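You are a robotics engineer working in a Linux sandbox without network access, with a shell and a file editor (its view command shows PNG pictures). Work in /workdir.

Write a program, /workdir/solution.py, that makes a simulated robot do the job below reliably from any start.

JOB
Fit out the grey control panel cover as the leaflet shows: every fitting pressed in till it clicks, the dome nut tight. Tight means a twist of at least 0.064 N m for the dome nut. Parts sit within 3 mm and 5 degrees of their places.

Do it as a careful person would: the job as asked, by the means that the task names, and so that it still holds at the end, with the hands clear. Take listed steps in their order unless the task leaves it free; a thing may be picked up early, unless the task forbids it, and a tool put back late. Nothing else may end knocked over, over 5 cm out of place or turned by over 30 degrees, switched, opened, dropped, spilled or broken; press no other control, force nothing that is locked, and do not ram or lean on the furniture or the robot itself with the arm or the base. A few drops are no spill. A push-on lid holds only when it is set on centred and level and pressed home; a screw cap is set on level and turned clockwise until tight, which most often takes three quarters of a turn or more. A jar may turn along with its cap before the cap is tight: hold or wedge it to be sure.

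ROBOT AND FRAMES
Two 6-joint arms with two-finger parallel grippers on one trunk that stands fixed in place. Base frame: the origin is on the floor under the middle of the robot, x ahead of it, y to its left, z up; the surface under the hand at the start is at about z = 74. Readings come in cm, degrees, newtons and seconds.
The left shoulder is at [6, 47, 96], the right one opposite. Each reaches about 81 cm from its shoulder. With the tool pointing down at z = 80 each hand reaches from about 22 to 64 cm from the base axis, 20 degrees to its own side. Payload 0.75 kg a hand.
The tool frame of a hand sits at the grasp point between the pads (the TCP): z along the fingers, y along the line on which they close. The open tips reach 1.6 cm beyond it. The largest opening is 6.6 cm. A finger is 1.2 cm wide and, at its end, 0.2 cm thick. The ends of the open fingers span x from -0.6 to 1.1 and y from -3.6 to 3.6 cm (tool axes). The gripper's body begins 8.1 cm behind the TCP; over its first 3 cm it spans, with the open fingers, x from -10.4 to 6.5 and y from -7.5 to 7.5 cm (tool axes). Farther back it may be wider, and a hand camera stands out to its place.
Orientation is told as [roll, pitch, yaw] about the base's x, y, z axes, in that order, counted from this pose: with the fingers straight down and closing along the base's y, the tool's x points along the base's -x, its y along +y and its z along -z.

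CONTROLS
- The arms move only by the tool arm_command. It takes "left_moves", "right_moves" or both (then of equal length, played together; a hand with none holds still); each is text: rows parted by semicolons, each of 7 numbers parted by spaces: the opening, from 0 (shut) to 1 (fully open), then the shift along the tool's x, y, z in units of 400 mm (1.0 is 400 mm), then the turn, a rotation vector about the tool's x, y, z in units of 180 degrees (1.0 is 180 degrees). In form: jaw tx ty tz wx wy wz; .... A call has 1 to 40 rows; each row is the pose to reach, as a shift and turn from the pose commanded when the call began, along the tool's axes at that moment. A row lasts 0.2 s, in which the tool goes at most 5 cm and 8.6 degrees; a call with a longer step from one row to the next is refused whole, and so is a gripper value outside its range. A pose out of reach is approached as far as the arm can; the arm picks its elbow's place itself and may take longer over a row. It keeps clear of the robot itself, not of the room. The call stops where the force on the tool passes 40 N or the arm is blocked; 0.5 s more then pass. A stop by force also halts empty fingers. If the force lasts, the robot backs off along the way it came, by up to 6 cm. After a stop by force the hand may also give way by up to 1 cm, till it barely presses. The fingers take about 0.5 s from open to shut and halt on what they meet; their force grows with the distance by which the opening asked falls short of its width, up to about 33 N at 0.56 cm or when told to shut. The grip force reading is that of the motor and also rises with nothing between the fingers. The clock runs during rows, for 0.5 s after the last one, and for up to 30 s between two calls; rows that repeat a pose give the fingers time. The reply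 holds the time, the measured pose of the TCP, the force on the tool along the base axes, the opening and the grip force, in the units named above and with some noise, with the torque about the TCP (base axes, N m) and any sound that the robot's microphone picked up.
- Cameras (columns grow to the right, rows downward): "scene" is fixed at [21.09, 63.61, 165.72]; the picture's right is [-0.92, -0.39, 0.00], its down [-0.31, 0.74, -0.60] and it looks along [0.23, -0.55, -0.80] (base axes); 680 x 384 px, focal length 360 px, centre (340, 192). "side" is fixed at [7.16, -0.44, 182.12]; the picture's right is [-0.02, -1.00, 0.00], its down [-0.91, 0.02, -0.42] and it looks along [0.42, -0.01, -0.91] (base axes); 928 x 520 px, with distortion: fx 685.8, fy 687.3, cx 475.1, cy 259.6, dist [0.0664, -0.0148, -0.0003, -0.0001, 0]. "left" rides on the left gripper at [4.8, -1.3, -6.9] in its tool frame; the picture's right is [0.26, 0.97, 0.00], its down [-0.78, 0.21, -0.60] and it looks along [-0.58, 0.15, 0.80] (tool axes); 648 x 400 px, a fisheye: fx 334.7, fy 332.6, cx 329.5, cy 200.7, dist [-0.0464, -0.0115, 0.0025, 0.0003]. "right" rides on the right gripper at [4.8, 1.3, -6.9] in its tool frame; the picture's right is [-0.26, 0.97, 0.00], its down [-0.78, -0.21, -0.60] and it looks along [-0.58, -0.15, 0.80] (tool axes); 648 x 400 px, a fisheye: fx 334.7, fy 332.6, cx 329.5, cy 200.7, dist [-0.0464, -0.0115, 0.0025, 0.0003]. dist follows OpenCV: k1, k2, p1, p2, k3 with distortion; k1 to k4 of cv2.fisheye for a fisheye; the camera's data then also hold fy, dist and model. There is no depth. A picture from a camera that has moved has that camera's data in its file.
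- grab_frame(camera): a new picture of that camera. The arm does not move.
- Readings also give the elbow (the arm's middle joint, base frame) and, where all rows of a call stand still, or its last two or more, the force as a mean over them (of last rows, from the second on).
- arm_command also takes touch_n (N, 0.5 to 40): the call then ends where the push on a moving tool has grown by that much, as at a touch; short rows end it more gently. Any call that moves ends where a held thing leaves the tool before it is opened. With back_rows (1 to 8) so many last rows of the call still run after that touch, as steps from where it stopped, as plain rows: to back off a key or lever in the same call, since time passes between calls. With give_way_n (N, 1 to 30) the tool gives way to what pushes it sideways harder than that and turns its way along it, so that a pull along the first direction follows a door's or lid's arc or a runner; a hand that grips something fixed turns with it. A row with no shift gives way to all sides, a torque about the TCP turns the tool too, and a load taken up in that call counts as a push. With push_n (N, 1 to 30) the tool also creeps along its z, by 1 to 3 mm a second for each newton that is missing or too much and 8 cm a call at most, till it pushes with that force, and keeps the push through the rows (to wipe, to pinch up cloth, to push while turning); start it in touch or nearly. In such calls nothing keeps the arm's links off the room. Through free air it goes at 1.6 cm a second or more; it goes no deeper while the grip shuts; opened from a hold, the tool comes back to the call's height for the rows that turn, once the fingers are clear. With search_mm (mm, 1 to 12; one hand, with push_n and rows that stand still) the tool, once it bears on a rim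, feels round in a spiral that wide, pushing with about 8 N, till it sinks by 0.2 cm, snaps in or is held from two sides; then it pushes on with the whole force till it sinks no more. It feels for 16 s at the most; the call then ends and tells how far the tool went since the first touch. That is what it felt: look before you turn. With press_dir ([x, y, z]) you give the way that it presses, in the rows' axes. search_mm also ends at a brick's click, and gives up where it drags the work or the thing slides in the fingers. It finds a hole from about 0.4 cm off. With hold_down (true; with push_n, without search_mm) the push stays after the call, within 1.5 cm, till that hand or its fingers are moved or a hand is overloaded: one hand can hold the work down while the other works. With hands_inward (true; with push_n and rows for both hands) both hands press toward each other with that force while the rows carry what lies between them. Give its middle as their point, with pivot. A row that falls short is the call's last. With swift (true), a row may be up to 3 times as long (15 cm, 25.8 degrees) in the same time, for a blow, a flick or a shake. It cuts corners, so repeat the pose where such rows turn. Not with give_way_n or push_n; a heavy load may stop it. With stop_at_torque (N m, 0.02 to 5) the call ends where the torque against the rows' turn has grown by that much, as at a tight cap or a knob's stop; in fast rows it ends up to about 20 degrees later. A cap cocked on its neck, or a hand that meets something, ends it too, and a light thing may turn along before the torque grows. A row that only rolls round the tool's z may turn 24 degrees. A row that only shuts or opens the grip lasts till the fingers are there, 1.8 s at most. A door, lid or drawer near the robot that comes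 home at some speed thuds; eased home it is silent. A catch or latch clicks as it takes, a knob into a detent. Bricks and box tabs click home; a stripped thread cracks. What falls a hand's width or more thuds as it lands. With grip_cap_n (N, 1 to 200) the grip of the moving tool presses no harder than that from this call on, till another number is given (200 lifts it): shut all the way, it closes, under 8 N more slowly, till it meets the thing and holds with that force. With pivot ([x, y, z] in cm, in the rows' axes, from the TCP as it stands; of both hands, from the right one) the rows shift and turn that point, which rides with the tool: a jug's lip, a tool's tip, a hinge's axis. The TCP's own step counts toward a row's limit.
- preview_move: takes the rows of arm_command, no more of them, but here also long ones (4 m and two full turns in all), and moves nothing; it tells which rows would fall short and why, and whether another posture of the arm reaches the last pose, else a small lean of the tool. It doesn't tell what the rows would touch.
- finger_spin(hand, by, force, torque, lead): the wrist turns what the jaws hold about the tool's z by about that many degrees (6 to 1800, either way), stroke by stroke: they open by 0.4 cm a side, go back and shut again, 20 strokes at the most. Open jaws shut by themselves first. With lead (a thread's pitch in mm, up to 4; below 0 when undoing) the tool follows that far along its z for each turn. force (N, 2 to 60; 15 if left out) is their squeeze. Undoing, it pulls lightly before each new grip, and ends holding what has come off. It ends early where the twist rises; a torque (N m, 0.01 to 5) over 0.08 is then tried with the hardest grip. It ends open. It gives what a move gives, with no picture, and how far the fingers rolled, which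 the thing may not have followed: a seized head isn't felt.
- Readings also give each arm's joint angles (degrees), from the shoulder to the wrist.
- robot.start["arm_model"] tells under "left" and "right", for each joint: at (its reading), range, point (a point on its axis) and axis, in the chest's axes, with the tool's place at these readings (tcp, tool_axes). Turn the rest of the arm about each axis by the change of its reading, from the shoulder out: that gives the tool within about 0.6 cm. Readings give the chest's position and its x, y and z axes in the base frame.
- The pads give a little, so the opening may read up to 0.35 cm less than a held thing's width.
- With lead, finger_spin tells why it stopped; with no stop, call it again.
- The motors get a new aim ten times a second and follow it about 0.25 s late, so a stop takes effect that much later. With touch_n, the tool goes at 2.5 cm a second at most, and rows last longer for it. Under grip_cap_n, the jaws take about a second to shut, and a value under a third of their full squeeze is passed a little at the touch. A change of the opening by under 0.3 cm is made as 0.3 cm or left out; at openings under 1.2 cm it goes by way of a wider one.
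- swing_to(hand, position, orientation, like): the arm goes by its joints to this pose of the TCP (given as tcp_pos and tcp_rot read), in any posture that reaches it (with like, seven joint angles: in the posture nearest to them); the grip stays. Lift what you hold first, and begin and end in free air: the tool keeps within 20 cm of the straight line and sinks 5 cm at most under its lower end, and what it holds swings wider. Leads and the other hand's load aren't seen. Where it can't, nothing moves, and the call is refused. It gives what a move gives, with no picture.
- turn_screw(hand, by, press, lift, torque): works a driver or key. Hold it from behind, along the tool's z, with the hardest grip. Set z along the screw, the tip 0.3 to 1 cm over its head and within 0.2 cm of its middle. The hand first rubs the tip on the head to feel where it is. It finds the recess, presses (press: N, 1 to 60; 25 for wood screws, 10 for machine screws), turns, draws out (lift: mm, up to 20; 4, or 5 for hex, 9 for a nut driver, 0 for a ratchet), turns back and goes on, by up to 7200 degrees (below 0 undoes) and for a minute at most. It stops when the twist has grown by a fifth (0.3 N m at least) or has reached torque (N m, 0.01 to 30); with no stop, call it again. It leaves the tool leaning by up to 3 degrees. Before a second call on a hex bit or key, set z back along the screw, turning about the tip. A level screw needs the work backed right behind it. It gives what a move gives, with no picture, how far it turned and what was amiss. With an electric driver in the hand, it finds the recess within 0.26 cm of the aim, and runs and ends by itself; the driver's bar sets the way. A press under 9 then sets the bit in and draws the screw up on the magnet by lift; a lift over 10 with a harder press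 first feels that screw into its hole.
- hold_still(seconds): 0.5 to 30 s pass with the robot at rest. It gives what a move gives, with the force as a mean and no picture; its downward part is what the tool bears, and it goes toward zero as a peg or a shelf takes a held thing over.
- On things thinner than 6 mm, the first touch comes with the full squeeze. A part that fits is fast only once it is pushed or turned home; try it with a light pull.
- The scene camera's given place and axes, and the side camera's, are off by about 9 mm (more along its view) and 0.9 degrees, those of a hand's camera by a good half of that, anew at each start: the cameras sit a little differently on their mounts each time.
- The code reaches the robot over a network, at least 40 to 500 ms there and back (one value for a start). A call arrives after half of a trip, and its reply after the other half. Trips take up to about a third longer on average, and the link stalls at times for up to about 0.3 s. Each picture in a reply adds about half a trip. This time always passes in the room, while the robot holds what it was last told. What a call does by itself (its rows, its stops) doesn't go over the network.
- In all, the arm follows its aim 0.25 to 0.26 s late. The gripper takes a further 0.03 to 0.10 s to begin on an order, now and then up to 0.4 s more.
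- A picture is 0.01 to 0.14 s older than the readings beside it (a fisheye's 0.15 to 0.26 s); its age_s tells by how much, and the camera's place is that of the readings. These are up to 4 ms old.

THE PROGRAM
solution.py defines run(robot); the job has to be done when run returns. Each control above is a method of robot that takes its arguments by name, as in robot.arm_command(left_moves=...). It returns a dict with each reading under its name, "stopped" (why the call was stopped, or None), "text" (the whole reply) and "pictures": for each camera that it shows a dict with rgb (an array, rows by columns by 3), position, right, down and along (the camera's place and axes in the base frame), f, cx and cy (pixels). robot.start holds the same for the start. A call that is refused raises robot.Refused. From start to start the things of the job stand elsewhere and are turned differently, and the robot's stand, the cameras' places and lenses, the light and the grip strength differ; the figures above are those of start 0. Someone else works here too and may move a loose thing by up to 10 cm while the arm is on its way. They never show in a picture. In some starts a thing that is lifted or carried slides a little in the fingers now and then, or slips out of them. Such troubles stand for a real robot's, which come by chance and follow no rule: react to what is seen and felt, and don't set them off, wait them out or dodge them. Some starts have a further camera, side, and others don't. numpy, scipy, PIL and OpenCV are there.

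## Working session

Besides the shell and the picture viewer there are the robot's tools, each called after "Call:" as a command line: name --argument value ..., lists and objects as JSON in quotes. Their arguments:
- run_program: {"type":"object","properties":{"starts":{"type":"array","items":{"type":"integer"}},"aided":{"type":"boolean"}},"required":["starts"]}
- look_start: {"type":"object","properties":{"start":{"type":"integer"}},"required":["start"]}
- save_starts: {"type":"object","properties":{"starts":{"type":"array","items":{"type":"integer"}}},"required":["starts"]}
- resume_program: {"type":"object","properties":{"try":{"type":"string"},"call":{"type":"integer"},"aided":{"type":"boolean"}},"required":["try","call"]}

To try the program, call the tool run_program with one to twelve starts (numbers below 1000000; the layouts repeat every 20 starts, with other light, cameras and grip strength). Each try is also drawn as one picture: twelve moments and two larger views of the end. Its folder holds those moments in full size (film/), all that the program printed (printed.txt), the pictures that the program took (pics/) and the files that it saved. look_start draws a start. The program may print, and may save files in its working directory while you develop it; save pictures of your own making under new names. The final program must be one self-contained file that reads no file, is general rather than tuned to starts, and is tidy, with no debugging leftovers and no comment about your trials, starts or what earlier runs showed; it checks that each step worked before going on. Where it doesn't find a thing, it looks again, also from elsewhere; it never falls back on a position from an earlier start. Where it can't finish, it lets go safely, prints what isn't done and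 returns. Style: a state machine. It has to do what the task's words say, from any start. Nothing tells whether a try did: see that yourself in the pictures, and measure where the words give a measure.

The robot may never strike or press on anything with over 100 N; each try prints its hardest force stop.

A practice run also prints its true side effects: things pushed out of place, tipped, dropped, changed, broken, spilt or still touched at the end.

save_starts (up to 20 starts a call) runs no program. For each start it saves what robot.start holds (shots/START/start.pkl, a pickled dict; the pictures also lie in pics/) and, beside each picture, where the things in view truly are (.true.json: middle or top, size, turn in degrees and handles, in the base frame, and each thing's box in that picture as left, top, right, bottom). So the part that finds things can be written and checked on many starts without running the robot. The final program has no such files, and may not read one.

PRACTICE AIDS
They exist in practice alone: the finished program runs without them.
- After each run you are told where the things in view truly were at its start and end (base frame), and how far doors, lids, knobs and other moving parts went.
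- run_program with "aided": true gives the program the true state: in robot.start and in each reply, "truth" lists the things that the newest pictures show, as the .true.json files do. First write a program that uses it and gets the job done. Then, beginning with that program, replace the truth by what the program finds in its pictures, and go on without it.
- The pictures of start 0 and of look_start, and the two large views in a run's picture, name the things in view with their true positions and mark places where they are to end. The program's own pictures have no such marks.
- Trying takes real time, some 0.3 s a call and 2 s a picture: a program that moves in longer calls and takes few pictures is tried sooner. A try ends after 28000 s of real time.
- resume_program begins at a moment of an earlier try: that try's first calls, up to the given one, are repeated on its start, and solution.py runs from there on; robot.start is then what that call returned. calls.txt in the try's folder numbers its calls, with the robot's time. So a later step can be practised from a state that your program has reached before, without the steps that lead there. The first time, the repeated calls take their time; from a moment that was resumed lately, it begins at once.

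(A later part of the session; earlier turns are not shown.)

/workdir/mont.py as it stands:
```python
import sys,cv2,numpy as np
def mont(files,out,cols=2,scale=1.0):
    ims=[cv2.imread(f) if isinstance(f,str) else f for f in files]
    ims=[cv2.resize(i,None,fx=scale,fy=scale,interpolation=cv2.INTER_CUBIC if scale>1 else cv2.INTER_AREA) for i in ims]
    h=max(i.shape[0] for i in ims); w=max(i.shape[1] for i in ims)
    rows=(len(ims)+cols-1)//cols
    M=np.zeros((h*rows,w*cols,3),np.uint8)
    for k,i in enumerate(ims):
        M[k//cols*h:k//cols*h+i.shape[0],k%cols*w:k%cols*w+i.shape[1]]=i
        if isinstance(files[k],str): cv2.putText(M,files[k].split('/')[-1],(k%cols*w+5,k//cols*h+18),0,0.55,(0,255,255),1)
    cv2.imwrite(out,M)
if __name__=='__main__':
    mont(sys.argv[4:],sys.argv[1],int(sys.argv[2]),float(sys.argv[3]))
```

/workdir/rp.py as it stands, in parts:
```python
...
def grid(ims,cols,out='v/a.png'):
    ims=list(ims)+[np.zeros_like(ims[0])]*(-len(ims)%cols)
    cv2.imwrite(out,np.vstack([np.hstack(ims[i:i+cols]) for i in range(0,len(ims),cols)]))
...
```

```bash
cd /workdir && sed -n 341,662p src/g_job.py
```

```text
        part, arm, plan = self.part, self.arm, self.plan
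        arm.grip(0, grip_cap_n=LIGHT_GRIP.get(part.kind, 200))
        note("opening", arm.opening, "for", plan.grasp.width)  # dev
        if not self.holding():
            self.let_go(1.4)
            return self.seek
        # The pads square the fitting up between them; along them it stays where it was.
        meant = hand_on(self.source @ plan.source, plan.grasp) @ shift(*FINGERTIP)
        slip = to_twist(inverse(arm.pose @ shift(*FINGERTIP)) @ meant)
        note("slip", slip)  # dev
        part.carrier = "hand"
        part.pose = (shift(*FINGERTIP) @ from_twist(slip * (1, 0, 1, 0, 1, 0)) @ shift(*-FINGERTIP)
                     @ inverse(hand_on(np.eye(4), plan.grasp)))
        self.pecks, self.misses, self.drift = 0, [], np.zeros(2)
        return self.carry

    def carry(self):
        part, arm = self.part, self.arm
        place = self.bench.place("cover") @ part.seat if self.relay is None else self.relay
        self.seat = place @ self.plan.target
        lift = arm.line(arm.pose, shift(z=part.size.peg + 0.6) @ arm.pose, 0.5)
        arm.travel(self.peeking() if self.relay is None else self.raised(1.5), path=lift)
        if not self.holding():
            return self.seek
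        return self.aim if self.relay is None else self.stand

    def stand(self):
        """Puts the fitting on the table, to be taken afresh."""
        part, arm = self.part, self.arm
        view = View(self.robot, arm)
        part.pose = self.bench.in_hand(view, part)
        sketch(view, "held")  # dev
        arm.move(self.raised(0.5))
        arm.reach(self.raised(-0.3), 0.15)
        note("stood", self.offset())  # dev
        if not self.holding():
            return self.seek
        self.bench.put(part, "table", shift(*self.offset()[:2]) @ self.relay)
        part.setbacks += not upright(self.relay)
        self.let_go(1.4)
        return self.choose

    def aim(self):
        """Sees how the fitting lies in the hand and where its hole is."""
        bench, part, arm = self.bench, self.part, self.arm
        view = View(self.robot, arm)
        before, part.pose = part.pose, bench.in_hand(view, part)
        sketch(view, "held")  # dev
        view.hide(part)
        cover = bench.measure(view, "cover", focus=part.seat[:3, 3])
        sketch(view, "cover")  # dev
        note("cover %.2f" % view.drawing.score, "surprise %.1f" % getattr(view, "surprise", -1))  # dev
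        if cover is None:
            part.setbacks += 1
            if part.setbacks > MOST_SETBACKS or not self.find("cover"):
                return self.give_up
            self.seat = bench.place("cover") @ part.seat @ self.plan.target
            arm.travel(shift(z=0.5 * part.setbacks) @ self.peeking())
            return self.aim
        seat, end = cover @ part.seat @ self.plan.target, (0, 0, -part.size.peg)
        change = apply(arm.pose @ part.pose, end) - apply(arm.pose @ before, end) - (seat - self.seat)[:3, 3]
        note("vs survey", to_twist(inverse(bench.place("cover") @ part.seat) @ cover @ part.seat), "change", change)  # dev
        if self.misses and np.hypot(*change[:2]) < 0.12:
            part.pose = before               # nothing new: the misses so far still count
        else:
            self.seat, self.misses = seat, []
        if stretch(arm.side, self.raised(0.0)) > 60.1:
            return self.set_aside
        arm.sounds.clear()
        arm.move(self.raised(part.entry + 0.9), 0.5)
        return self.insert

    def insert(self):
        depth = self.peck()
        if not self.holding():
            return self.seek
        if self.part.kind == "nut" and depth > 0.15:
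            return self.start_nut
        if self.snapped() or depth > 0.45 or (depth > 0.25 and self.arm.force[2] < 7):
            return self.press
        return self.insert if self.pecks % 6 else self.back_off

    def back_off(self):
        """Lifts a fitting that hasn't found its hole, for another look."""
        self.arm.move(shift(z=self.part.entry + 0.9 - self.offset()[2]) @ self.arm.pose, 0.4)
        self.arm.move(self.peeking(), 0.5)
        if not self.holding():
            return self.seek
        return self.aim if self.pecks < MOST_PECKS else self.set_aside

    def set_aside(self):
        """Takes a fitting that won't go in as it is held to the table, for a new grasp."""
        print(f"The {self.part.kind} won't go in as it is held; taking it afresh.")
        self.part.setbacks += 2
        self.relay = self.free_spot()
        return self.carry

    def press(self):
        """Presses the fitting home while it is still held."""
        part, arm = self.part, self.arm
        arm.reach(shift(*self.offset()[:2]) @ self.raised(-0.1))
        note("home", self.offset(), arm.force)  # dev
        most = {"grommet": math.inf, "bezel": 0.4}.get(part.kind, part.size.peg - 0.4)       # these two tip in the grip
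        if self.offset()[2] <= most and part.kind not in PRESSED_BY_FINGERTIPS + ("collar",):
            self.bear_down(24)
        return self.release if self.snapped() or self.offset()[2] <= most else self.back_off

    def release(self):
        part = self.part
        part.carrier, part.pose, part.pushes = "cover", part.seat, 0
        self.let_go(1.0)
        part.done = self.snapped()
        note("RESULT", part.kind, part.done, self.pecks, self.arm.sounds)  # dev
        return self.choose if part.done else self.inspect if part.kind == "collar" else self.push

    def push(self):
        """Presses on a fitting in its hole with both fingertips until it clicks."""
        part = self.part
        plan = plan_push(part, self.bench.arms, self.seat)
        note("PUSH", plan.side, "%.1f" % plan.cost, plan.grasp)  # dev
        arm = self.use(plan.side)
        arm.jaw, goal = plan.grasp.width, hand_on(self.seat, plan.grasp)
        arm.travel(shift(z=1.2) @ goal, height=self.seat[2, 3] + part.size.height + 2.0)
        arm.move(shift(z=0.6) @ goal)
        note("above", arm.tip - apply(goal, FINGERTIP))  # dev
        arm.sounds.clear()
        arm.reach(goal)
        note("on", arm.tip - apply(goal, FINGERTIP), arm.force)  # dev
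        if arm.tip[2] < apply(goal, FINGERTIP)[2] + 0.95:
            self.bear_down(30)
        arm.move(shift(z=2.0) @ arm.pose)
        part.done, part.pushes = self.snapped(), part.pushes + 1
        note("RESULT pushed", part.kind, part.done)  # dev
        return self.choose if part.done else self.inspect

    def inspect(self):
        """Looks at a fitting that hasn't clicked. The collar never does: it only has to lie in its place.
        Any other is pressed once more, which must leave it flush, or taken out and put in again."""
        bench, part, arm = self.bench, self.part, self.arm
        arm.grip(FULL_OPENING)
        view = View(self.robot, arm)
        cover = bench.measure_around(view, part)
        if cover is None:
            return self.seek
        pose, score = bench.refine(view, part, cover, (0.25, 0.25, 0.5, 3.5, 3.5, part.play))
        sketch(view, "seated")  # dev
        off = to_twist(inverse(cover @ part.seat) @ pose)
        note("RESULT inspect %.2f" % score, off)  # dev
        if score < (0.3 if part.kind == "collar" else 0.6):
            return self.seek
        in_hole = np.hypot(*off[:2]) < 0.3 and off[2] < 0.6 * part.size.peg
        flush = in_hole and off[2] < 0.1
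        if in_hole and part.kind == "collar" or flush and part.pushes > 1:
            part.done = True
            return self.choose
        part.setbacks += 1
        if flush or in_hole and part.pushes % 2 and np.hypot(*off[3:5]) < 5:
            self.seat = cover @ part.seat
            return self.push
        print(f"The {part.kind} sits askew; taking it out again.")
        part.pose = inverse(cover) @ pose
        return self.choose

    def start_nut(self):
        """Sets the nut down on the gland's thread."""
        part, arm = self.part, self.arm
        arm.follow(arm.line(arm.pose, shift(*self.offset()[:2]) @ self.raised(-0.05), 0.15), push=4.0)
        note("landed", self.offset(), arm.force)  # dev
        if self.offset()[2] > 0.22:
            return self.back_off
        part.carrier, part.pose, self.turned = "cover", part.seat, 0.0
        return self.regrip

    def regrip(self):
        """Winds the wrist back and takes the nut afresh: gently, square on its flats and true to
        its axis, since a hand that circles round the nut works the gland out of the cover."""
        arm, width = self.arm, self.plan.grasp.width
        back = NUT_PERIOD * ((arm.joints[5] + ROLL_RANGE) // NUT_PERIOD)
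        sunk = NUT_PITCH * min(self.turned, NUT_RUN) / 360
        joints = backward(arm.side, shift(z=0.05 - sunk) @ hand_on(self.seat, self.plan.grasp))
        joints[5] = backward(arm.side, arm.pose)[5] - back
        for _ in range(4):
            goal = forward(arm.side, joints)
            arm.lean(2.0)
            arm.grip(width + 1.3)
            arm.move(shift(z=goal[2, 3] + 1.2 - arm.pose[2, 3]) @ arm.pose, 0.5)
            if back:
                arm.send([arm.aim - ROLL * back] * 2)
            arm.settle(goal, 0.4, 0.15, 3)
            note("down", (inverse(goal) @ arm.pose)[:3, 3])  # dev
            arm.trim(goal[:3, 3])
            before = arm.pose  # dev
            arm.grip(0, grip_cap_n=5)
            note("regrip", (inverse(goal) @ before)[:3, 3], (inverse(goal) @ arm.pose)[:3, 3], arm.opening, arm.sounds)  # dev
            square = abs(arm.opening - width) < 0.07
            if square and abs((inverse(goal) @ arm.pose)[0, 3]) < 0.15:
                break
            back = 0.0 if square else -NUT_PERIOD / 3
            joints[5] -= back
        if not self.holding():
            self.let_go(1.4)
            return self.give_up if self.turned else self.seek
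        return self.screw

    def screw(self):
        """Turns the nut on clockwise, bearing down on it: lightly held, then firmly and slowly near its end."""
        arm, start = self.arm, self.arm.joints[5]
        if self.popped():
            return self.press_gland
        if self.turned > 2 * NUT_RUN:
            return self.give_up
        if start > ROLL_RANGE - 20:
            return self.regrip
        if self.turned < NUT_RUN - 10:
            step, angle, limit, squeeze = 10.0, min(65.0, NUT_RUN - self.turned), 0.13, LIGHT_GRIP["nut"]
        else:
            step, angle, limit, squeeze = 1.0, 36.0, 0.1, 200
        angle = min(angle, ROLL_RANGE - start)
        arm.grip(0, grip_cap_n=squeeze)
        arm.lean(8.0 if step > 5 else 14.0)
        angles = np.linspace(0, angle, 2 + int(angle / step))[1:]
        reply = arm.send([arm.aim + ROLL * a for a in angles], stop_at_torque=limit)
        self.turned += arm.joints[5] - start
        across = arm.pose[:3, 1] * (1, 1, 0)                     # along this line the pads feel the nut's axis
        self.seat = shift(*(0.7 * across * ((arm.pose - self.seat)[:3, 3] @ across))) @ self.seat
        note("turned %.0f" % self.turned, (arm.pose - self.seat)[:3, 3], self.seat[:2, 3], "Fz %.0f" % arm.force[2], "T %.2f" % arm.twist, "lag %.1f" % (arm.aim[5] - arm.joints[5]), arm.opening, arm.sounds, bool(reply["stopped"]))  # dev
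        return self.tighten if reply["stopped"] or arm.twist > 0.15 else self.screw

    def tighten(self):
        """Turns on in small steps until the wrist feels well over the twist that is asked for."""
        arm, start, felt = self.arm, self.arm.joints[5], 0
        arm.grip(0, grip_cap_n=200)
        arm.lean(12.0)
        while felt < 2 and arm.aim[5] < start + 8:
            arm.send([arm.aim + ROLL * (0.0 if felt else 0.8)] * 3)
            felt = felt + 1 if arm.twist > TIGHT else 0
            note("twist", arm.twist, "lag %.2f" % (arm.aim[5] - arm.joints[5]), "moved %.2f" % (arm.joints[5] - start), arm.opening)  # dev
        self.turned += arm.joints[5] - start
        if felt < 2 or self.popped():
            return self.screw
        if self.turned < NUT_RUN - 200:
            return self.unscrew
        self.let_go(1.4)
        self.part.pose = shift(z=-NUT_PITCH * NUT_RUN / 360) @ self.part.seat
        self.part.done = not self.popped()
        note("RESULT nut", self.part.done, "%.0f" % self.turned, arm.sounds)  # dev
        return self.choose if self.part.done else self.regrip

    def unscrew(self):
        """Takes off a nut that has jammed on its first turn, to set it on again."""
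        part, arm = self.part, self.arm
        part.setbacks += 1
        note("RESULT jammed", self.turned)  # dev
        if arm.joints[5] - self.turned < -ROLL_RANGE - 5 or part.setbacks > MOST_SETBACKS:
            return self.give_up
        arm.lean(2.0)
        arm.send([arm.aim - ROLL * a for a in np.linspace(0, self.turned + 5, 30)])
        self.seat = level(*self.seat[:3, 3], yaw_of(arm.pose @ inverse(hand_on(np.eye(4), self.plan.grasp))))
        part.carrier, part.pose = "hand", inverse(arm.pose) @ self.seat
        return self.back_off

    def press_gland(self):
        """Presses the gland in again when it has sprung out, by its corners on both sides of the nut."""
        arm, cover, gland = self.arm, self.bench.place("cover"), self.bench.under(self.part)
        print("The gland has sprung out; pressing it in again.")
        gland.pushes += 1
        if gland.pushes > 2 * MOST_SETBACKS:
            gland.done = False
            return self.give_up
        back = (yaw_of(cover) + 45 - yaw_of(arm.pose @ frame(DOWN))) % 90
        back -= 90 * (arm.joints[5] - back < -ROLL_RANGE)
        arm.lean(8.0)
        arm.send([arm.aim - ROLL * a for a in np.linspace(0, back, 10)])
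        self.turned -= back
        arm.lean(2.0)
        arm.grip(self.plan.grasp.width + 0.25)
        arm.reach(shift(z=cover[2, 3] + 1.0 - arm.tip[2]) @ arm.pose)
        note("on gland", arm.tip[2] - cover[2, 3], arm.force, arm.opening)  # dev
        self.bear_down(30)
        note("RESULT gland again", self.snapped(), "%.0f" % self.turned)  # dev
        arm.move(shift(z=0.6) @ arm.pose)
        return self.regrip

    def review(self):
        """Looks the finished cover over. A fitting that no view shows in its seat doesn't count as done."""
        unseen, spread = self.bench.parts, (0.08, 0.08, 0.08, 0.5, 0.5, 0.5)
        for side in ("left", "right"):
            arm = self.use(side)
            arm.jaw = FULL_OPENING
            for x, y in REVIEWPOINTS:
                arm.travel(leaning(180, -5, (x, y * OUTWARD[side], 92)))
                view, cover = self.look("cover")
                if cover is not None:
                    note("RESULT review", " ".join("%.2f" % self.bench.refine(view, p, cover, spread)[1] for p in self.bench.parts))  # dev
                    unseen = [part for part in unseen if self.bench.refine(view, part, cover, spread)[1] < 0.45]
                if not unseen:
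                    return self.finish
        for part in unseen:
            part.done = False
        return self.finish

    def give_up(self):
        """Sets down or lets go of what the hand still holds."""
        part, arm = self.part, self.arm
        note("RESULT GIVE UP", part.kind, part.carrier, arm.opening)  # dev
        if part.carrier == "hand" and self.holding():
            self.seat = self.free_spot() @ self.plan.target
            arm.travel(self.raised(1.5))
            arm.reach(self.raised(-0.2))
        self.let_go(1.4)
        return self.finish

    def finish(self):
        """Puts the boards back, takes the hands away and tells what isn't done."""
        for side, by in self.dragged.items():
            if not self.slide_board(side, -by):
                print(f"The {side} board may not be back in its place.")
        for side, arm in self.bench.arms.items():
            arm.travel(leaning(180, 0, (42, 50 * OUTWARD[side], 98)))
        missing = [part.kind for part in self.bench.parts if not part.done]
        print("Not fitted: " + ", ".join(missing) + "." if missing else "All fittings are in and the dome nut is tight.")
        return None
```

```bash
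cd /workdir && cat src/d_arms.py; cat sol_dev.py drv.py; cat res.sh rp.py 2>/dev/null | head -80
```

```text
# -------------------------------------------------------------------- arms

FULL_OPENING = 6.59
NEAR_OVERLOAD = 37.0                         # N
CRUISE = 85.5                                # height of the fingertips on their way
SAG = np.array([0.0, -0.35, -0.15, 0.0, 0.0, 0.0])       # how far a motor's aim leads its joint at rest
PLAY = np.array([0.1, 0.85, 0.5, 0.15, 0.25, 0.15])      # and by how much more while it moves
STIFFNESS = np.array([43.0, 265.0, 227.0, 10.4, 37.0, 10.4])     # of the joints, N m per radian


class Survey:
    """A Kalman filter over the zero errors of the joints and over the places
    (x, y, z, yaw) of the two boards and the cover."""

    ZEROS = {"left": slice(0, 6), "right": slice(6, 12)}
    PLACES = {"left": slice(12, 16), "right": slice(16, 20), "cover": slice(20, 24)}
    NOISE = np.array([0.1, 0.1, 0.1, 0.3, 0.3, 0.3])

    def __init__(self):
        self.state = np.zeros(24)
        self.covariance = np.diag(np.r_[np.tile([1.5, 1.2, 1.5, 3.0, 3.0, 2.0], 2), np.ones(12)] ** 2)

    def zero(self, side):
        return self.state[self.ZEROS[side]]

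    def place(self, name):
        return level(*self.state[self.PLACES[name]])

    def locate(self, name, place, spread):
        """Forgets where a thing was and starts again from a rough place."""
        slot = self.PLACES[name]
        self.state[slot] = place
        self.covariance[slot, :] = self.covariance[:, slot] = 0.0
        self.covariance[slot, slot] = np.diag(np.square(spread))

    def _mismatch(self, state, arm, name, seen):
        """The twist about the fingertips from where a thing should be to where it was seen."""
        hand = forward(arm.side, arm.joints + state[self.ZEROS[arm.side]])
        pivot = shift(*apply(hand, FINGERTIP))
        return to_twist(inverse(pivot) @ hand @ seen @ inverse(level(*state[self.PLACES[name]])) @ pivot)

    def _slope(self, state, arm, name, seen):
        base, slope = self._mismatch(state, arm, name, seen), np.zeros((6, 24))
        for i in np.r_[self.ZEROS[arm.side], self.PLACES[name]]:
            slope[:, i] = (self._mismatch(state + 1e-4 * np.eye(24)[i], arm, name, seen) - base) / 1e-4
        return base, slope

    def spread(self, arm, name):
        """How far a thing may be seen off its place, as a twist about the fingertips."""
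        _, slope = self._slope(self.state, arm, name, inverse(arm.pose) @ self.place(name))
        return np.sqrt(np.diag(slope @ self.covariance @ slope.T) + self.NOISE ** 2)

    def loosen(self, name, distance):
        """Allows for a thing having been nudged."""
        slot = self.PLACES[name]
        self.covariance[slot, slot] += np.diag(np.square([distance, distance, 0.0, 3 * distance]))

    def surprise(self, arm, name, seen, covariance):
        """How many standard deviations lie between a sighting and what was expected."""
        mismatch, slope = self._slope(self.state, arm, name, seen)
        total = slope @ self.covariance @ slope.T + covariance + np.diag(self.NOISE ** 2)
        return math.sqrt(mismatch @ np.linalg.solve(total, mismatch))

    def update(self, arm, name, seen, covariance):
        state = self.state
        for _ in range(3):
            mismatch, slope = self._slope(state, arm, name, seen)
            total = slope @ self.covariance @ slope.T + covariance + np.diag(self.NOISE ** 2)
            gain = self.covariance @ slope.T @ np.linalg.inv(total)
            state = self.state - gain @ (mismatch + slope @ (self.state - state))
        self.state, self.covariance = state, self.covariance - gain @ total @ gain.T


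class Arm:
    """One arm. Goals are true poses: the joints' zero errors and their
    friction are allowed for on the way to the motors."""

    def __init__(self, robot, side, survey):
        self.robot, self.side, self.survey = robot, side, survey
        self.read(robot.start)
        self.aim, self.slack = self.joints + SAG, np.zeros(6)
        self.jaw = min(self.opening, FULL_OPENING)
        self.mount = None                    # the tool's pose in its camera's frame
        self.sounds = []                     # fittings snapping in and popping out
        self.short = False                   # whether its last move was out of reach

    def read(self, reply):
        axes = Rotation.from_euler("xyz", reply[self.side + "_tcp_rot"], degrees=True).as_matrix() @ DOWN
        self.reading = frame(axes, reply[self.side + "_tcp_pos"])
        self.joints = backward(self.side, self.reading)
        self.opening = reply[self.side + "_gripper_width"]
        self.force = np.array(reply.get(self.side + "_mean force", reply[self.side + "_ft_force"]))
        self.twist = reply[self.side + "_wrist_torque"][2]

    @property
    def pose(self):
        return forward(self.side, self.joints + self.survey.zero(self.side))

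    @property
    def tip(self):
        return apply(self.pose, FINGERTIP)

    def joints_for(self, pose):
        return backward(self.side, pose) - self.survey.zero(self.side)

    def send(self, aims, **options):
        """Plays the motors' aims as rows, with more rows where a step is too long."""
        path = [(self.aim, forward(self.side, self.aim))]
        for aim in aims:
            start = path[-1][0]
            step = to_twist(inverse(path[-1][1]) @ forward(self.side, aim))
            most = 22.0 if np.array_equal(aim[:5], start[:5]) else 7.8
            angle = max(np.linalg.norm(step[3:]), np.abs(aim - start).max())
            count = 1 + int(max(np.linalg.norm(step[:3]) / 4.5, angle / most))
            path += [(q, forward(self.side, q)) for q in np.linspace(start, aim, count + 1)[1:]]
        for first in range(0, len(path) - 1, 40):
            base, rows = inverse(path[first][1]), []
            for self.aim, pose in path[first + 1:first + 41]:
                twist = to_twist(base @ pose) / (40, 40, 40, 180, 180, 180)
                rows.append(" ".join(f"{value:.6f}" for value in (self.jaw / FULL_OPENING, *twist)))
            reply = self.robot.arm_command(**{self.side + "_moves": ";".join(rows)}, **options)
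            self.read(reply)
            self.sounds += [sound for sound in ("snap", "pop") if sound in reply["text"].partition("heard")[2]]
            self.short = "out of reach" in reply["text"]
            if reply["stopped"] or self.short:                   # the rest of the rows did not run
                self.aim = self.joints + SAG + PLAY * self.slack
                break
        if np.linalg.norm(self.force) > NEAR_OVERLOAD:
            self.ease()
        return reply

    def ease(self):
        """A call that begins at the force limit silently counts its rows from where the arm stands.
        So the arm takes one small step back, and tells by the force whether that has happened."""
        standing, before = self.joints + SAG, self.force
        step = 0.15 * (standing - self.aim)
        self.send([self.aim + step] * 2)
        note("RESULT ease", self.force)  # dev
        if self.force @ before < 0.3 * before @ before:
            self.aim = standing + step

    def follow(self, path, push=0.0):
        """Moves through a list of joint readings, leading each joint by its friction,
        and then pushes straight down with a force (N)."""
        previous, aims = self.joints, []
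        for q in path:
            self.slack = np.clip(self.slack + (q - previous) / (0.03 + 0.1 * PLAY), -1, 1)
            aims.append(q + SAG + PLAY * self.slack)
            previous = q
        if push:
            aims += [aims[-1] + self.yielding((0, 0, -force)) for force in np.linspace(0, push, 4)[1:]]
        return self.send(aims + aims[-1:])

    def glide(self, path):
        """Follows a path that ends in free air, and learns from where the joints come to rest."""
        before = self.joints
        reply = self.follow(path)
        lead = self.aim - self.joints - SAG
        stuck = np.abs(self.joints - before) < 0.1
        self.slack = np.where(stuck, np.clip(lead / PLAY, -1, 1), self.slack)
        far = np.abs(self.joints - before).max() > 8
        self.aim = self.aim - (0.8 if far else 0.4) * (lead - PLAY * self.slack)
        return reply

    def line(self, start, goal, step):
        distance = np.linalg.norm(to_twist(inverse(start) @ goal) * (1, 1, 1, 0.4, 0.4, 0.4))
        distance = max(distance, 0.35 * np.abs(backward(self.side, goal) - backward(self.side, start))[:3].max())
        return [self.joints_for(between(start, goal, f)) for f in np.linspace(0, 1, 2 + int(distance / step))[1:]]

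    def move(self, goal, step=1.0):
        """Goes straight to a pose in free air."""
        return self.glide(self.line(self.pose, goal, step))

    def reach(self, goal, step=0.2):
        """Goes straight and slowly to a pose, expecting to touch something."""
        return self.follow(self.line(self.pose, goal, step))

    def lean(self, force):
        """Bears straight down with a force (N) on what the hand touches, and pushes no other way."""
        self.slack = np.zeros(6)
        return self.send([self.joints + SAG + self.yielding((0, 0, -force))] * 2)

    def trim(self, point):
        """Lets the arm rest and brings the TCP right over a point with the wrist, which has little friction."""
        self.lean(0.0)
        for _ in range(4):
            miss = (point - self.pose[:3, 3])[:2]
            if np.hypot(*miss) < 0.05:
                break
            bend = np.linalg.solve(tip_jacobian(self.side, self.joints)[:2, 3:5], miss)
            self.send([self.aim + np.r_[0, 0, 0, np.clip(bend, -1.5, 1.5), 0]] * 2)

    def settle(self, goal, sideways, upward, tries=4):
        """Goes straight to a pose, and again until the fingertips are that near it."""
        for _ in range(tries):
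            self.move(goal)
            miss = self.tip - apply(goal, FINGERTIP)
            if np.hypot(*miss[:2]) < sideways and abs(miss[2]) < upward:
                return True
        return False

    def travel(self, goal, height=CRUISE, path=()):
        """Rises, swings over by the joints and comes down on the goal from above."""
        start = forward(self.side, path[-1] + self.survey.zero(self.side)) if len(path) else self.pose
        low, high = (apply(p, FINGERTIP)[2] for p in (start, goal))
        up, over = shift(z=max(height - low, 0.0)) @ start, shift(z=max(height - high, 1.0)) @ goal
        a, b = backward(self.side, up), backward(self.side, over)
        count = 3 + int(max(np.linalg.norm(up[:3, 3] - over[:3, 3]) / 3.2, np.abs(b - a).max() / 6.0))
        swing = [forward(self.side, a + (b - a) * (f - 0.1 * math.sin(2 * math.pi * f)))
                 for f in np.linspace(0, 1, count + 1)[1:]]
        swing = [self.joints_for(shift(z=max(height - apply(p, FINGERTIP)[2], 0.0)) @ p) for p in swing]
        down = self.line(over, goal, 1.5)
        return self.glide(list(path) + self.line(start, up, 2.0) + swing + down + down[-1:])

    def grip(self, opening, rows=2, **options):
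        self.jaw = min(opening, FULL_OPENING)
        return self.send([self.aim] * rows, **options)

    def yielding(self, force):
        """How far the joints give, in degrees, when the fingertips push with a force (N)."""
        lever = tip_jacobian(self.side, self.joints) * 0.573
        return np.degrees(lever.T @ force / STIFFNESS)
import sys; sys.path.insert(0,'/workdir')
from drv import *
def run(robot): drive(robot)
# development driver: runs the state machine with logging
import lib
from rec import *
def drive(robot,setup=None,resume=None,hook=None):
    R=Rec(robot); lib.note=R.say; lib.sketch=R.show
    try:
        if resume:
            job,name=R.load(resume); state=getattr(job,name)
            for a in job.bench.arms.values(): a.read(robot.start)
        else: job=Job(R); state=job.survey
        if setup: state=setup(job,R) or state
        while state:
            name=state.__name__
            R.say('== '+name); R.keep((job,name),'_'+name)
            if hook: state=hook(job,R,state) or state
            if name in ('give_up','seek'): R.grab_frame(camera='side' if 'side' in robot.start['pictures'] else 'scene')
            state=state()
            if name=='give_up':
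                job.part.done=True; job.part.carrier='lost'; state=job.choose
    except Exception: R.say(traceback.format_exc()); print('crashed')
    R.close()
def start_no(): return int(os.getcwd().split('start')[-1])
#!/bin/bash
# batch summary: res.sh NNN
for d in runs/$1_start*; do echo "${d#runs/} $(grep -o '^#[0-9]* t=[0-9]*' $d/dev.txt | tail -1): $(grep -h RESULT $d/dev.txt | sed "s/ *RESULT //; s/ \['snap'\]//; s/ \[\]//; s/ True//; s/ False/!/; s/ lamp//; s/pushed [a-z]*/P/; s/  */ /g" | tr '\n' ';')"; grep -A30 Traceback $d/dev.txt | tail -8; done
# replay helpers
from lib import *
import functools
class U(pickle.Unpickler):
    def persistent_load(self,i): return None
@functools.lru_cache(None)
def hist(run): return {n:(name,kw,rep) for n,name,kw,rep in pickle.load(open('runs/%s/hist.pkl'%run,'rb'))}
@functools.lru_cache(None)
def picmap(run):
    files=[f for f in sorted(glob.glob('runs/%s/pics/*.png'%run),key=lambda f:int(os.path.basename(f).split('_')[0])) if not os.path.basename(f).startswith('000')]
    calls=[n for n,(name,kw,rep) in hist(run).items() if name=='grab_frame']
    assert len(files)==len(calls),(len(files),len(calls))
    return dict(zip(calls,files))
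def picdata(run,n):
    f=picmap(run)[n]; d=json.load(open(f[:-4]+'.json')); d['rgb']=cv2.imread(f)[:,:,::-1].copy(); return d
class Fake:
    def __init__(s,run,n): s.run,s.n=run,n
    def grab_frame(s,camera): return {'pictures':{camera:picdata(s.run,s.n)}}
def states(run,name): return sorted((int(os.path.basename(f).split('_')[0]),f) for f in glob.glob('runs/%s/st/*_%s.pkl'%(run,name)))
def load(f):
    job=U(open(f,'rb')).load()[0]
    for p in job.bench.parts:
        fresh=Fitting(p.step,p.kind,'left',(0,0),p.seat[:2,3]); p.looks,p.whole,p.size,p.corners,p.core,p.small=fresh.looks,fresh.whole,fresh.size,fresh.corners,fresh.core,fresh.small
    for p,k in zip(job.bench.parts,KIT):
        p.home=k[2],shift(*k[3]); p.sightings=[]
        if p.carrier=='lost': p.carrier=None
    return job
def crop(im,x,y,w=80,h=60,s=6):
    x=int(np.clip(x,w//2,im.shape[1]-w//2)); y=int(np.clip(y,h//2,im.shape[0]-h//2))
    return cv2.resize(im[y-h//2:y+h//2,x-w//2:x+w//2],None,fx=s,fy=s,interpolation=cv2.INTER_CUBIC)
def grid(ims,cols,out='v/a.png'):
    ims=list(ims)+[np.zeros_like(ims[0])]*(-len(ims)%cols)
    cv2.imwrite(out,np.vstack([np.hstack(ims[i:i+cols]) for i in range(0,len(ims),cols)]))
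import lib
lib.note=lambda *a:None; lib.sketch=lambda *a:None
def view_at(run,job,n):
    h=hist(run); side=h[n][1]['camera']; arm=job.bench.arms[side]
    arm.read(h[n-1][2]); arm.send=lambda *a,**k:None
    return View(Fake(run,n),arm)
def sights(run):
    """(job, picture number) for the first picture of each approach"""
    h=hist(run)
    for n,f in states(run,'approach'):
        m=next((k for k in range(n+1,n+8) if k in h and h[k][0]=='grab_frame'),None)
        if m: yield load(f),m
```

```bash
cd /workdir && cat rec.py lib.py build.py; cat runs/053_start277/printed.txt; ls runs/053_start277/pics | grep png | tr '\n' ' '; echo; ls runs/053_start281/pics | grep png | tr '\n' ' '; echo; grep -n grab runs/053_start277/calls.txt | tail -22 | tr '\n' ' '; echo;  grep -n grab runs/053_start281/calls.txt | tail -14 | tr '\n' ' '
```

```text
# development recorder
from lib import *
import os, traceback
class Rec:
    def __init__(s,robot,base=0):
        s._r=robot; s.start=robot.start; s.Refused=robot.Refused; s.n=base; s.f=open('dev.txt','a',buffering=1); s.t=robot.start['time_s']; s.w0=time.time(); s.hist=[]
    def say(s,*a): print('   ',*a,file=s.f)
    def __getattr__(s,name):
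        if name.startswith('_'): raise AttributeError(name)
        def call(**kw):
            rep=getattr(s._r,name)(**kw); s.n+=1
            s.t=rep.get('time_s',s.t)
            opts={k:v for k,v in kw.items() if not k.endswith('_moves')}
            line='#%d t=%.1f w=%.0f %s %s'%(s.n,s.t,time.time()-s.w0,name,opts or '')
            hs=[k[:-6] for k in kw if k.endswith('_moves')]+([kw['hand']] if 'hand' in kw else [])
            for h in hs:
                line+=' %s rows %d p%s F%s w%.2f g%.0f'%(h[0],kw.get(h+'_moves','').count(';')+1,rep[h+'_tcp_pos'],rep.get(h+'_mean force',rep[h+'_ft_force']),rep[h+'_gripper_width'],rep[h+'_grasp_force'])
            if rep.get('stopped'): line+=' STOP '+str(rep['stopped'])
            if name!='grab_frame':
                for l in rep['text'].split('\n'):
                    if l.strip() and not l.startswith(('left_','right_','time_s','chest','left joints','right joints')): line+='\n      >> '+l[:300]
            print(line,file=s.f)
            s.hist.append((s.n,name,kw,{k:v for k,v in rep.items() if k!='pictures'}))
            return rep
        return call
    def show(s,view,tag): 
        os.makedirs('ov',exist_ok=True)
        if hasattr(view.drawing,'pixels'): cv2.imwrite('ov/%03d_%s.jpg'%(s.n,tag),overlay(view.drawing,1.5),[1,88])
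    def keep(s,obj,tag=''):
        os.makedirs('st',exist_ok=True)
        class P(pickle.Pickler):
            def persistent_id(self,o): return 'robot' if o is s else None
        with open('st/%03d%s.pkl'%(s.n,tag),'wb') as f: P(f).dump(obj)
    def load(s,path):
        class U(pickle.Unpickler):
            def persistent_load(self,i): return s
        s.n=int(os.path.basename(path)[:-4].split('_')[0])
        return U(open(path,'rb')).load()
    def close(s): pickle.dump(s.hist,open('hist.pkl','wb'))
import os; os.environ["OMP_NUM_THREADS"]="1"
import itertools, math, numpy as np, cv2, glob, pickle, json, time, sys
from collections import namedtuple
from scipy.spatial.transform import Rotation
np.set_printoptions(precision=2,suppress=True,linewidth=200)
for _f in sorted(glob.glob('/workdir/src/[a-z]_*.py')): exec(compile(open(_f).read(),_f,'exec'))
from mont import mont
def overlay(dr,scale=1.5):
    im=cv2.resize(dr.picture.data['rgb'][:,:,::-1],None,fx=scale,fy=scale,interpolation=cv2.INTER_CUBIC).copy()
    m=getattr(dr,'matched',np.ones(len(dr.pixels),bool))
    for p,ok in zip(dr.pixels,m): cv2.circle(im,tuple(np.round(((p+.5)*scale-.5)*8).astype(int)),8,(0,255,0) if ok else (0,0,255),-1,cv2.LINE_AA,3)
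    return im
cv2.setNumThreads(1)
import types
View.drawing=types.SimpleNamespace(score=-1)
CAND=[]
# joins src/ into one file without the development lines
import glob,re,sys,ast
head='''"""Fits out the control panel cover as its leaflet shows.

The hand cameras find the two parts boards, the cover and each fitting by laying
drawn outlines on their pictures. A state machine (Job) then takes the fittings in
the leaflet's order, feels each into its hole, presses it in until it clicks, and
screws the dome nut tight.
"""

import itertools
import math
from collections import namedtuple

import cv2
import numpy as np
from scipy.spatial.transform import Rotation
'''
tail='''def run(robot):
    state = Job(robot).survey
    while state is not None:
        state = state()
'''
parts=[head]
for f in sorted(glob.glob('/workdir/src/[a-z]_*.py')):
    parts.append(''.join(l for l in open(f) if not l.rstrip().endswith('# dev')).strip('\n')+'\n')
parts.append(tail)
text='\n\n'.join(parts)
ast.parse(text)
assert 'note(' not in text and 'sketch(' not in text and '# dev' not in text
open(sys.argv[1] if len(sys.argv)>1 else '/workdir/final.py','w').write(text)
print(len(text.splitlines()),'lines')
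The key isn't in the hand; looking for it.
The key isn't where it was; looking for it.
Not fitted: key, key, gland, bezel, collar, nut, stop button, window.
000_left.png 000_right.png 000_scene.png 000_side.png 005_right.png 009_right.png 014_left.png 018_left.png 022_left.png 030_left.png 045_left.png 052_left.png 069_right.png 076_right.png 105_right.png 112_right.png 126_right.png 132_right.png 146_right.png 154_right.png 173_left.png 180_left.png 195_left.png 202_left.png 221_left.png 227_left.png 240_left.png 245_left.png 267_right.png 274_right.png 284_left.png 292_left.png 304_left.png 312_left.png 315_left.png 318_left.png 323_left.png 326_left.png 329_left.png 333_left.png 336_left.png 339_left.png 343_left.png 346_left.png 349_left.png 352_left.png 355_left.png 359_left.png 362_left.png 
000_left.png 000_right.png 000_scene.png 000_side.png 005_right.png 009_right.png 015_left.png 019_left.png 023_left.png 031_left.png 048_left.png 054_left.png 073_right.png 081_right.png 107_right.png 114_right.png 128_right.png 134_right.png 148_right.png 154_right.png 173_left.png 178_left.png 193_left.png 199_left.png 217_left.png 222_left.png 244_left.png 251_left.png 267_right.png 272_right.png 282_left.png 288_left.png 301_left.png 307_left.png 320_right.png 326_right.png 338_right.png 346_right.png 355_right.png 360_left.png 367_left.png 380_left.png 387_left.png 390_left.png 394_left.png 397_left.png 400_left.png 403_left.png 406_left.png 409_left.png 413_left.png 416_left.png 419_left.png 422_left.png 425_left.png 428_left.png 431_left.png 435_left.png 438_left.png 
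207:207 420.1 s grab_frame 227:227 457.4 s grab_frame 234:234 470.3 s grab_frame 243:243 489.6 s grab_frame 251:251 501.4 s grab_frame 262:262 522.5 s grab_frame 269:269 538.5 s grab_frame 272:272 552.9 s grab_frame 275:275 558.6 s grab_frame 279:279 591.7 s grab_frame 282:282 601.6 s grab_frame 285:285 616.1 s grab_frame 288:288 622.9 s grab_frame 291:291 638.3 s grab_frame 294:294 644.5 s grab_frame 297:297 664.4 s grab_frame 300:300 675.3 s grab_frame 303:303 681.0 s grab_frame 306:306 686.5 s grab_frame 309:309 698.4 s grab_frame 312:312 708.8 s grab_frame 315:315 714.5 s grab_frame 
346:346 726.7 s grab_frame 349:349 733.8 s grab_frame 352:352 739.0 s grab_frame 355:355 747.0 s grab_frame 358:358 752.9 s grab_frame 361:361 757.8 s grab_frame 364:364 766.0 s grab_frame 367:367 772.2 s grab_frame 370:370 777.4 s grab_frame 373:373 783.6 s grab_frame 376:376 788.3 s grab_frame 379:379 796.6 s grab_frame 382:382 802.7 s grab_frame 385:385 807.6 s grab_frame 
```

```bash
cd /workdir && cat mont.py; python3 - <<'E'
from rp import *
d='runs/053_start277/pics/'
ims=[]
for n in (284,292,304,312,315,318,323,326,329,333,336,339):
    im=cv2.imread(d+'%03d_left.png'%n); cv2.putText(im,str(n),(5,25),0,0.8,(0,255,255),2); ims.append(cv2.resize(im,None,fx=0.8,fy=0.8,interpolation=cv2.INTER_AREA))
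grid(ims,3,'v/a.png')
d='runs/053_start281/pics/'
ims=[]
for n in (380,387,390,394,397,400,403,406,409,413,416,419):
    im=cv2.imread(d+'%03d_left.png'%n); cv2.putText(im,str(n),(5,25),0,0.8,(0,255,255),2); ims.append(cv2.resize(im,None,fx=0.8,fy=0.8,interpolation=cv2.INTER_AREA))
grid(ims,3,'v/b.png')
E
```

```text
import sys,cv2,numpy as np
def mont(files,out,cols=2,scale=1.0):
    ims=[cv2.imread(f) if isinstance(f,str) else f for f in files]
    ims=[cv2.resize(i,None,fx=scale,fy=scale,interpolation=cv2.INTER_CUBIC if scale>1 else cv2.INTER_AREA) for i in ims]
    h=max(i.shape[0] for i in ims); w=max(i.shape[1] for i in ims)
    rows=(len(ims)+cols-1)//cols
    M=np.zeros((h*rows,w*cols,3),np.uint8)
    for k,i in enumerate(ims):
        M[k//cols*h:k//cols*h+i.shape[0],k%cols*w:k%cols*w+i.shape[1]]=i
        if isinstance(files[k],str): cv2.putText(M,files[k].split('/')[-1],(k%cols*w+5,k//cols*h+18),0,0.55,(0,255,255),1)
    cv2.imwrite(out,M)
if __name__=='__main__':
    mont(sys.argv[4:],sys.argv[1],int(sys.argv[2]),float(sys.argv[3]))
```

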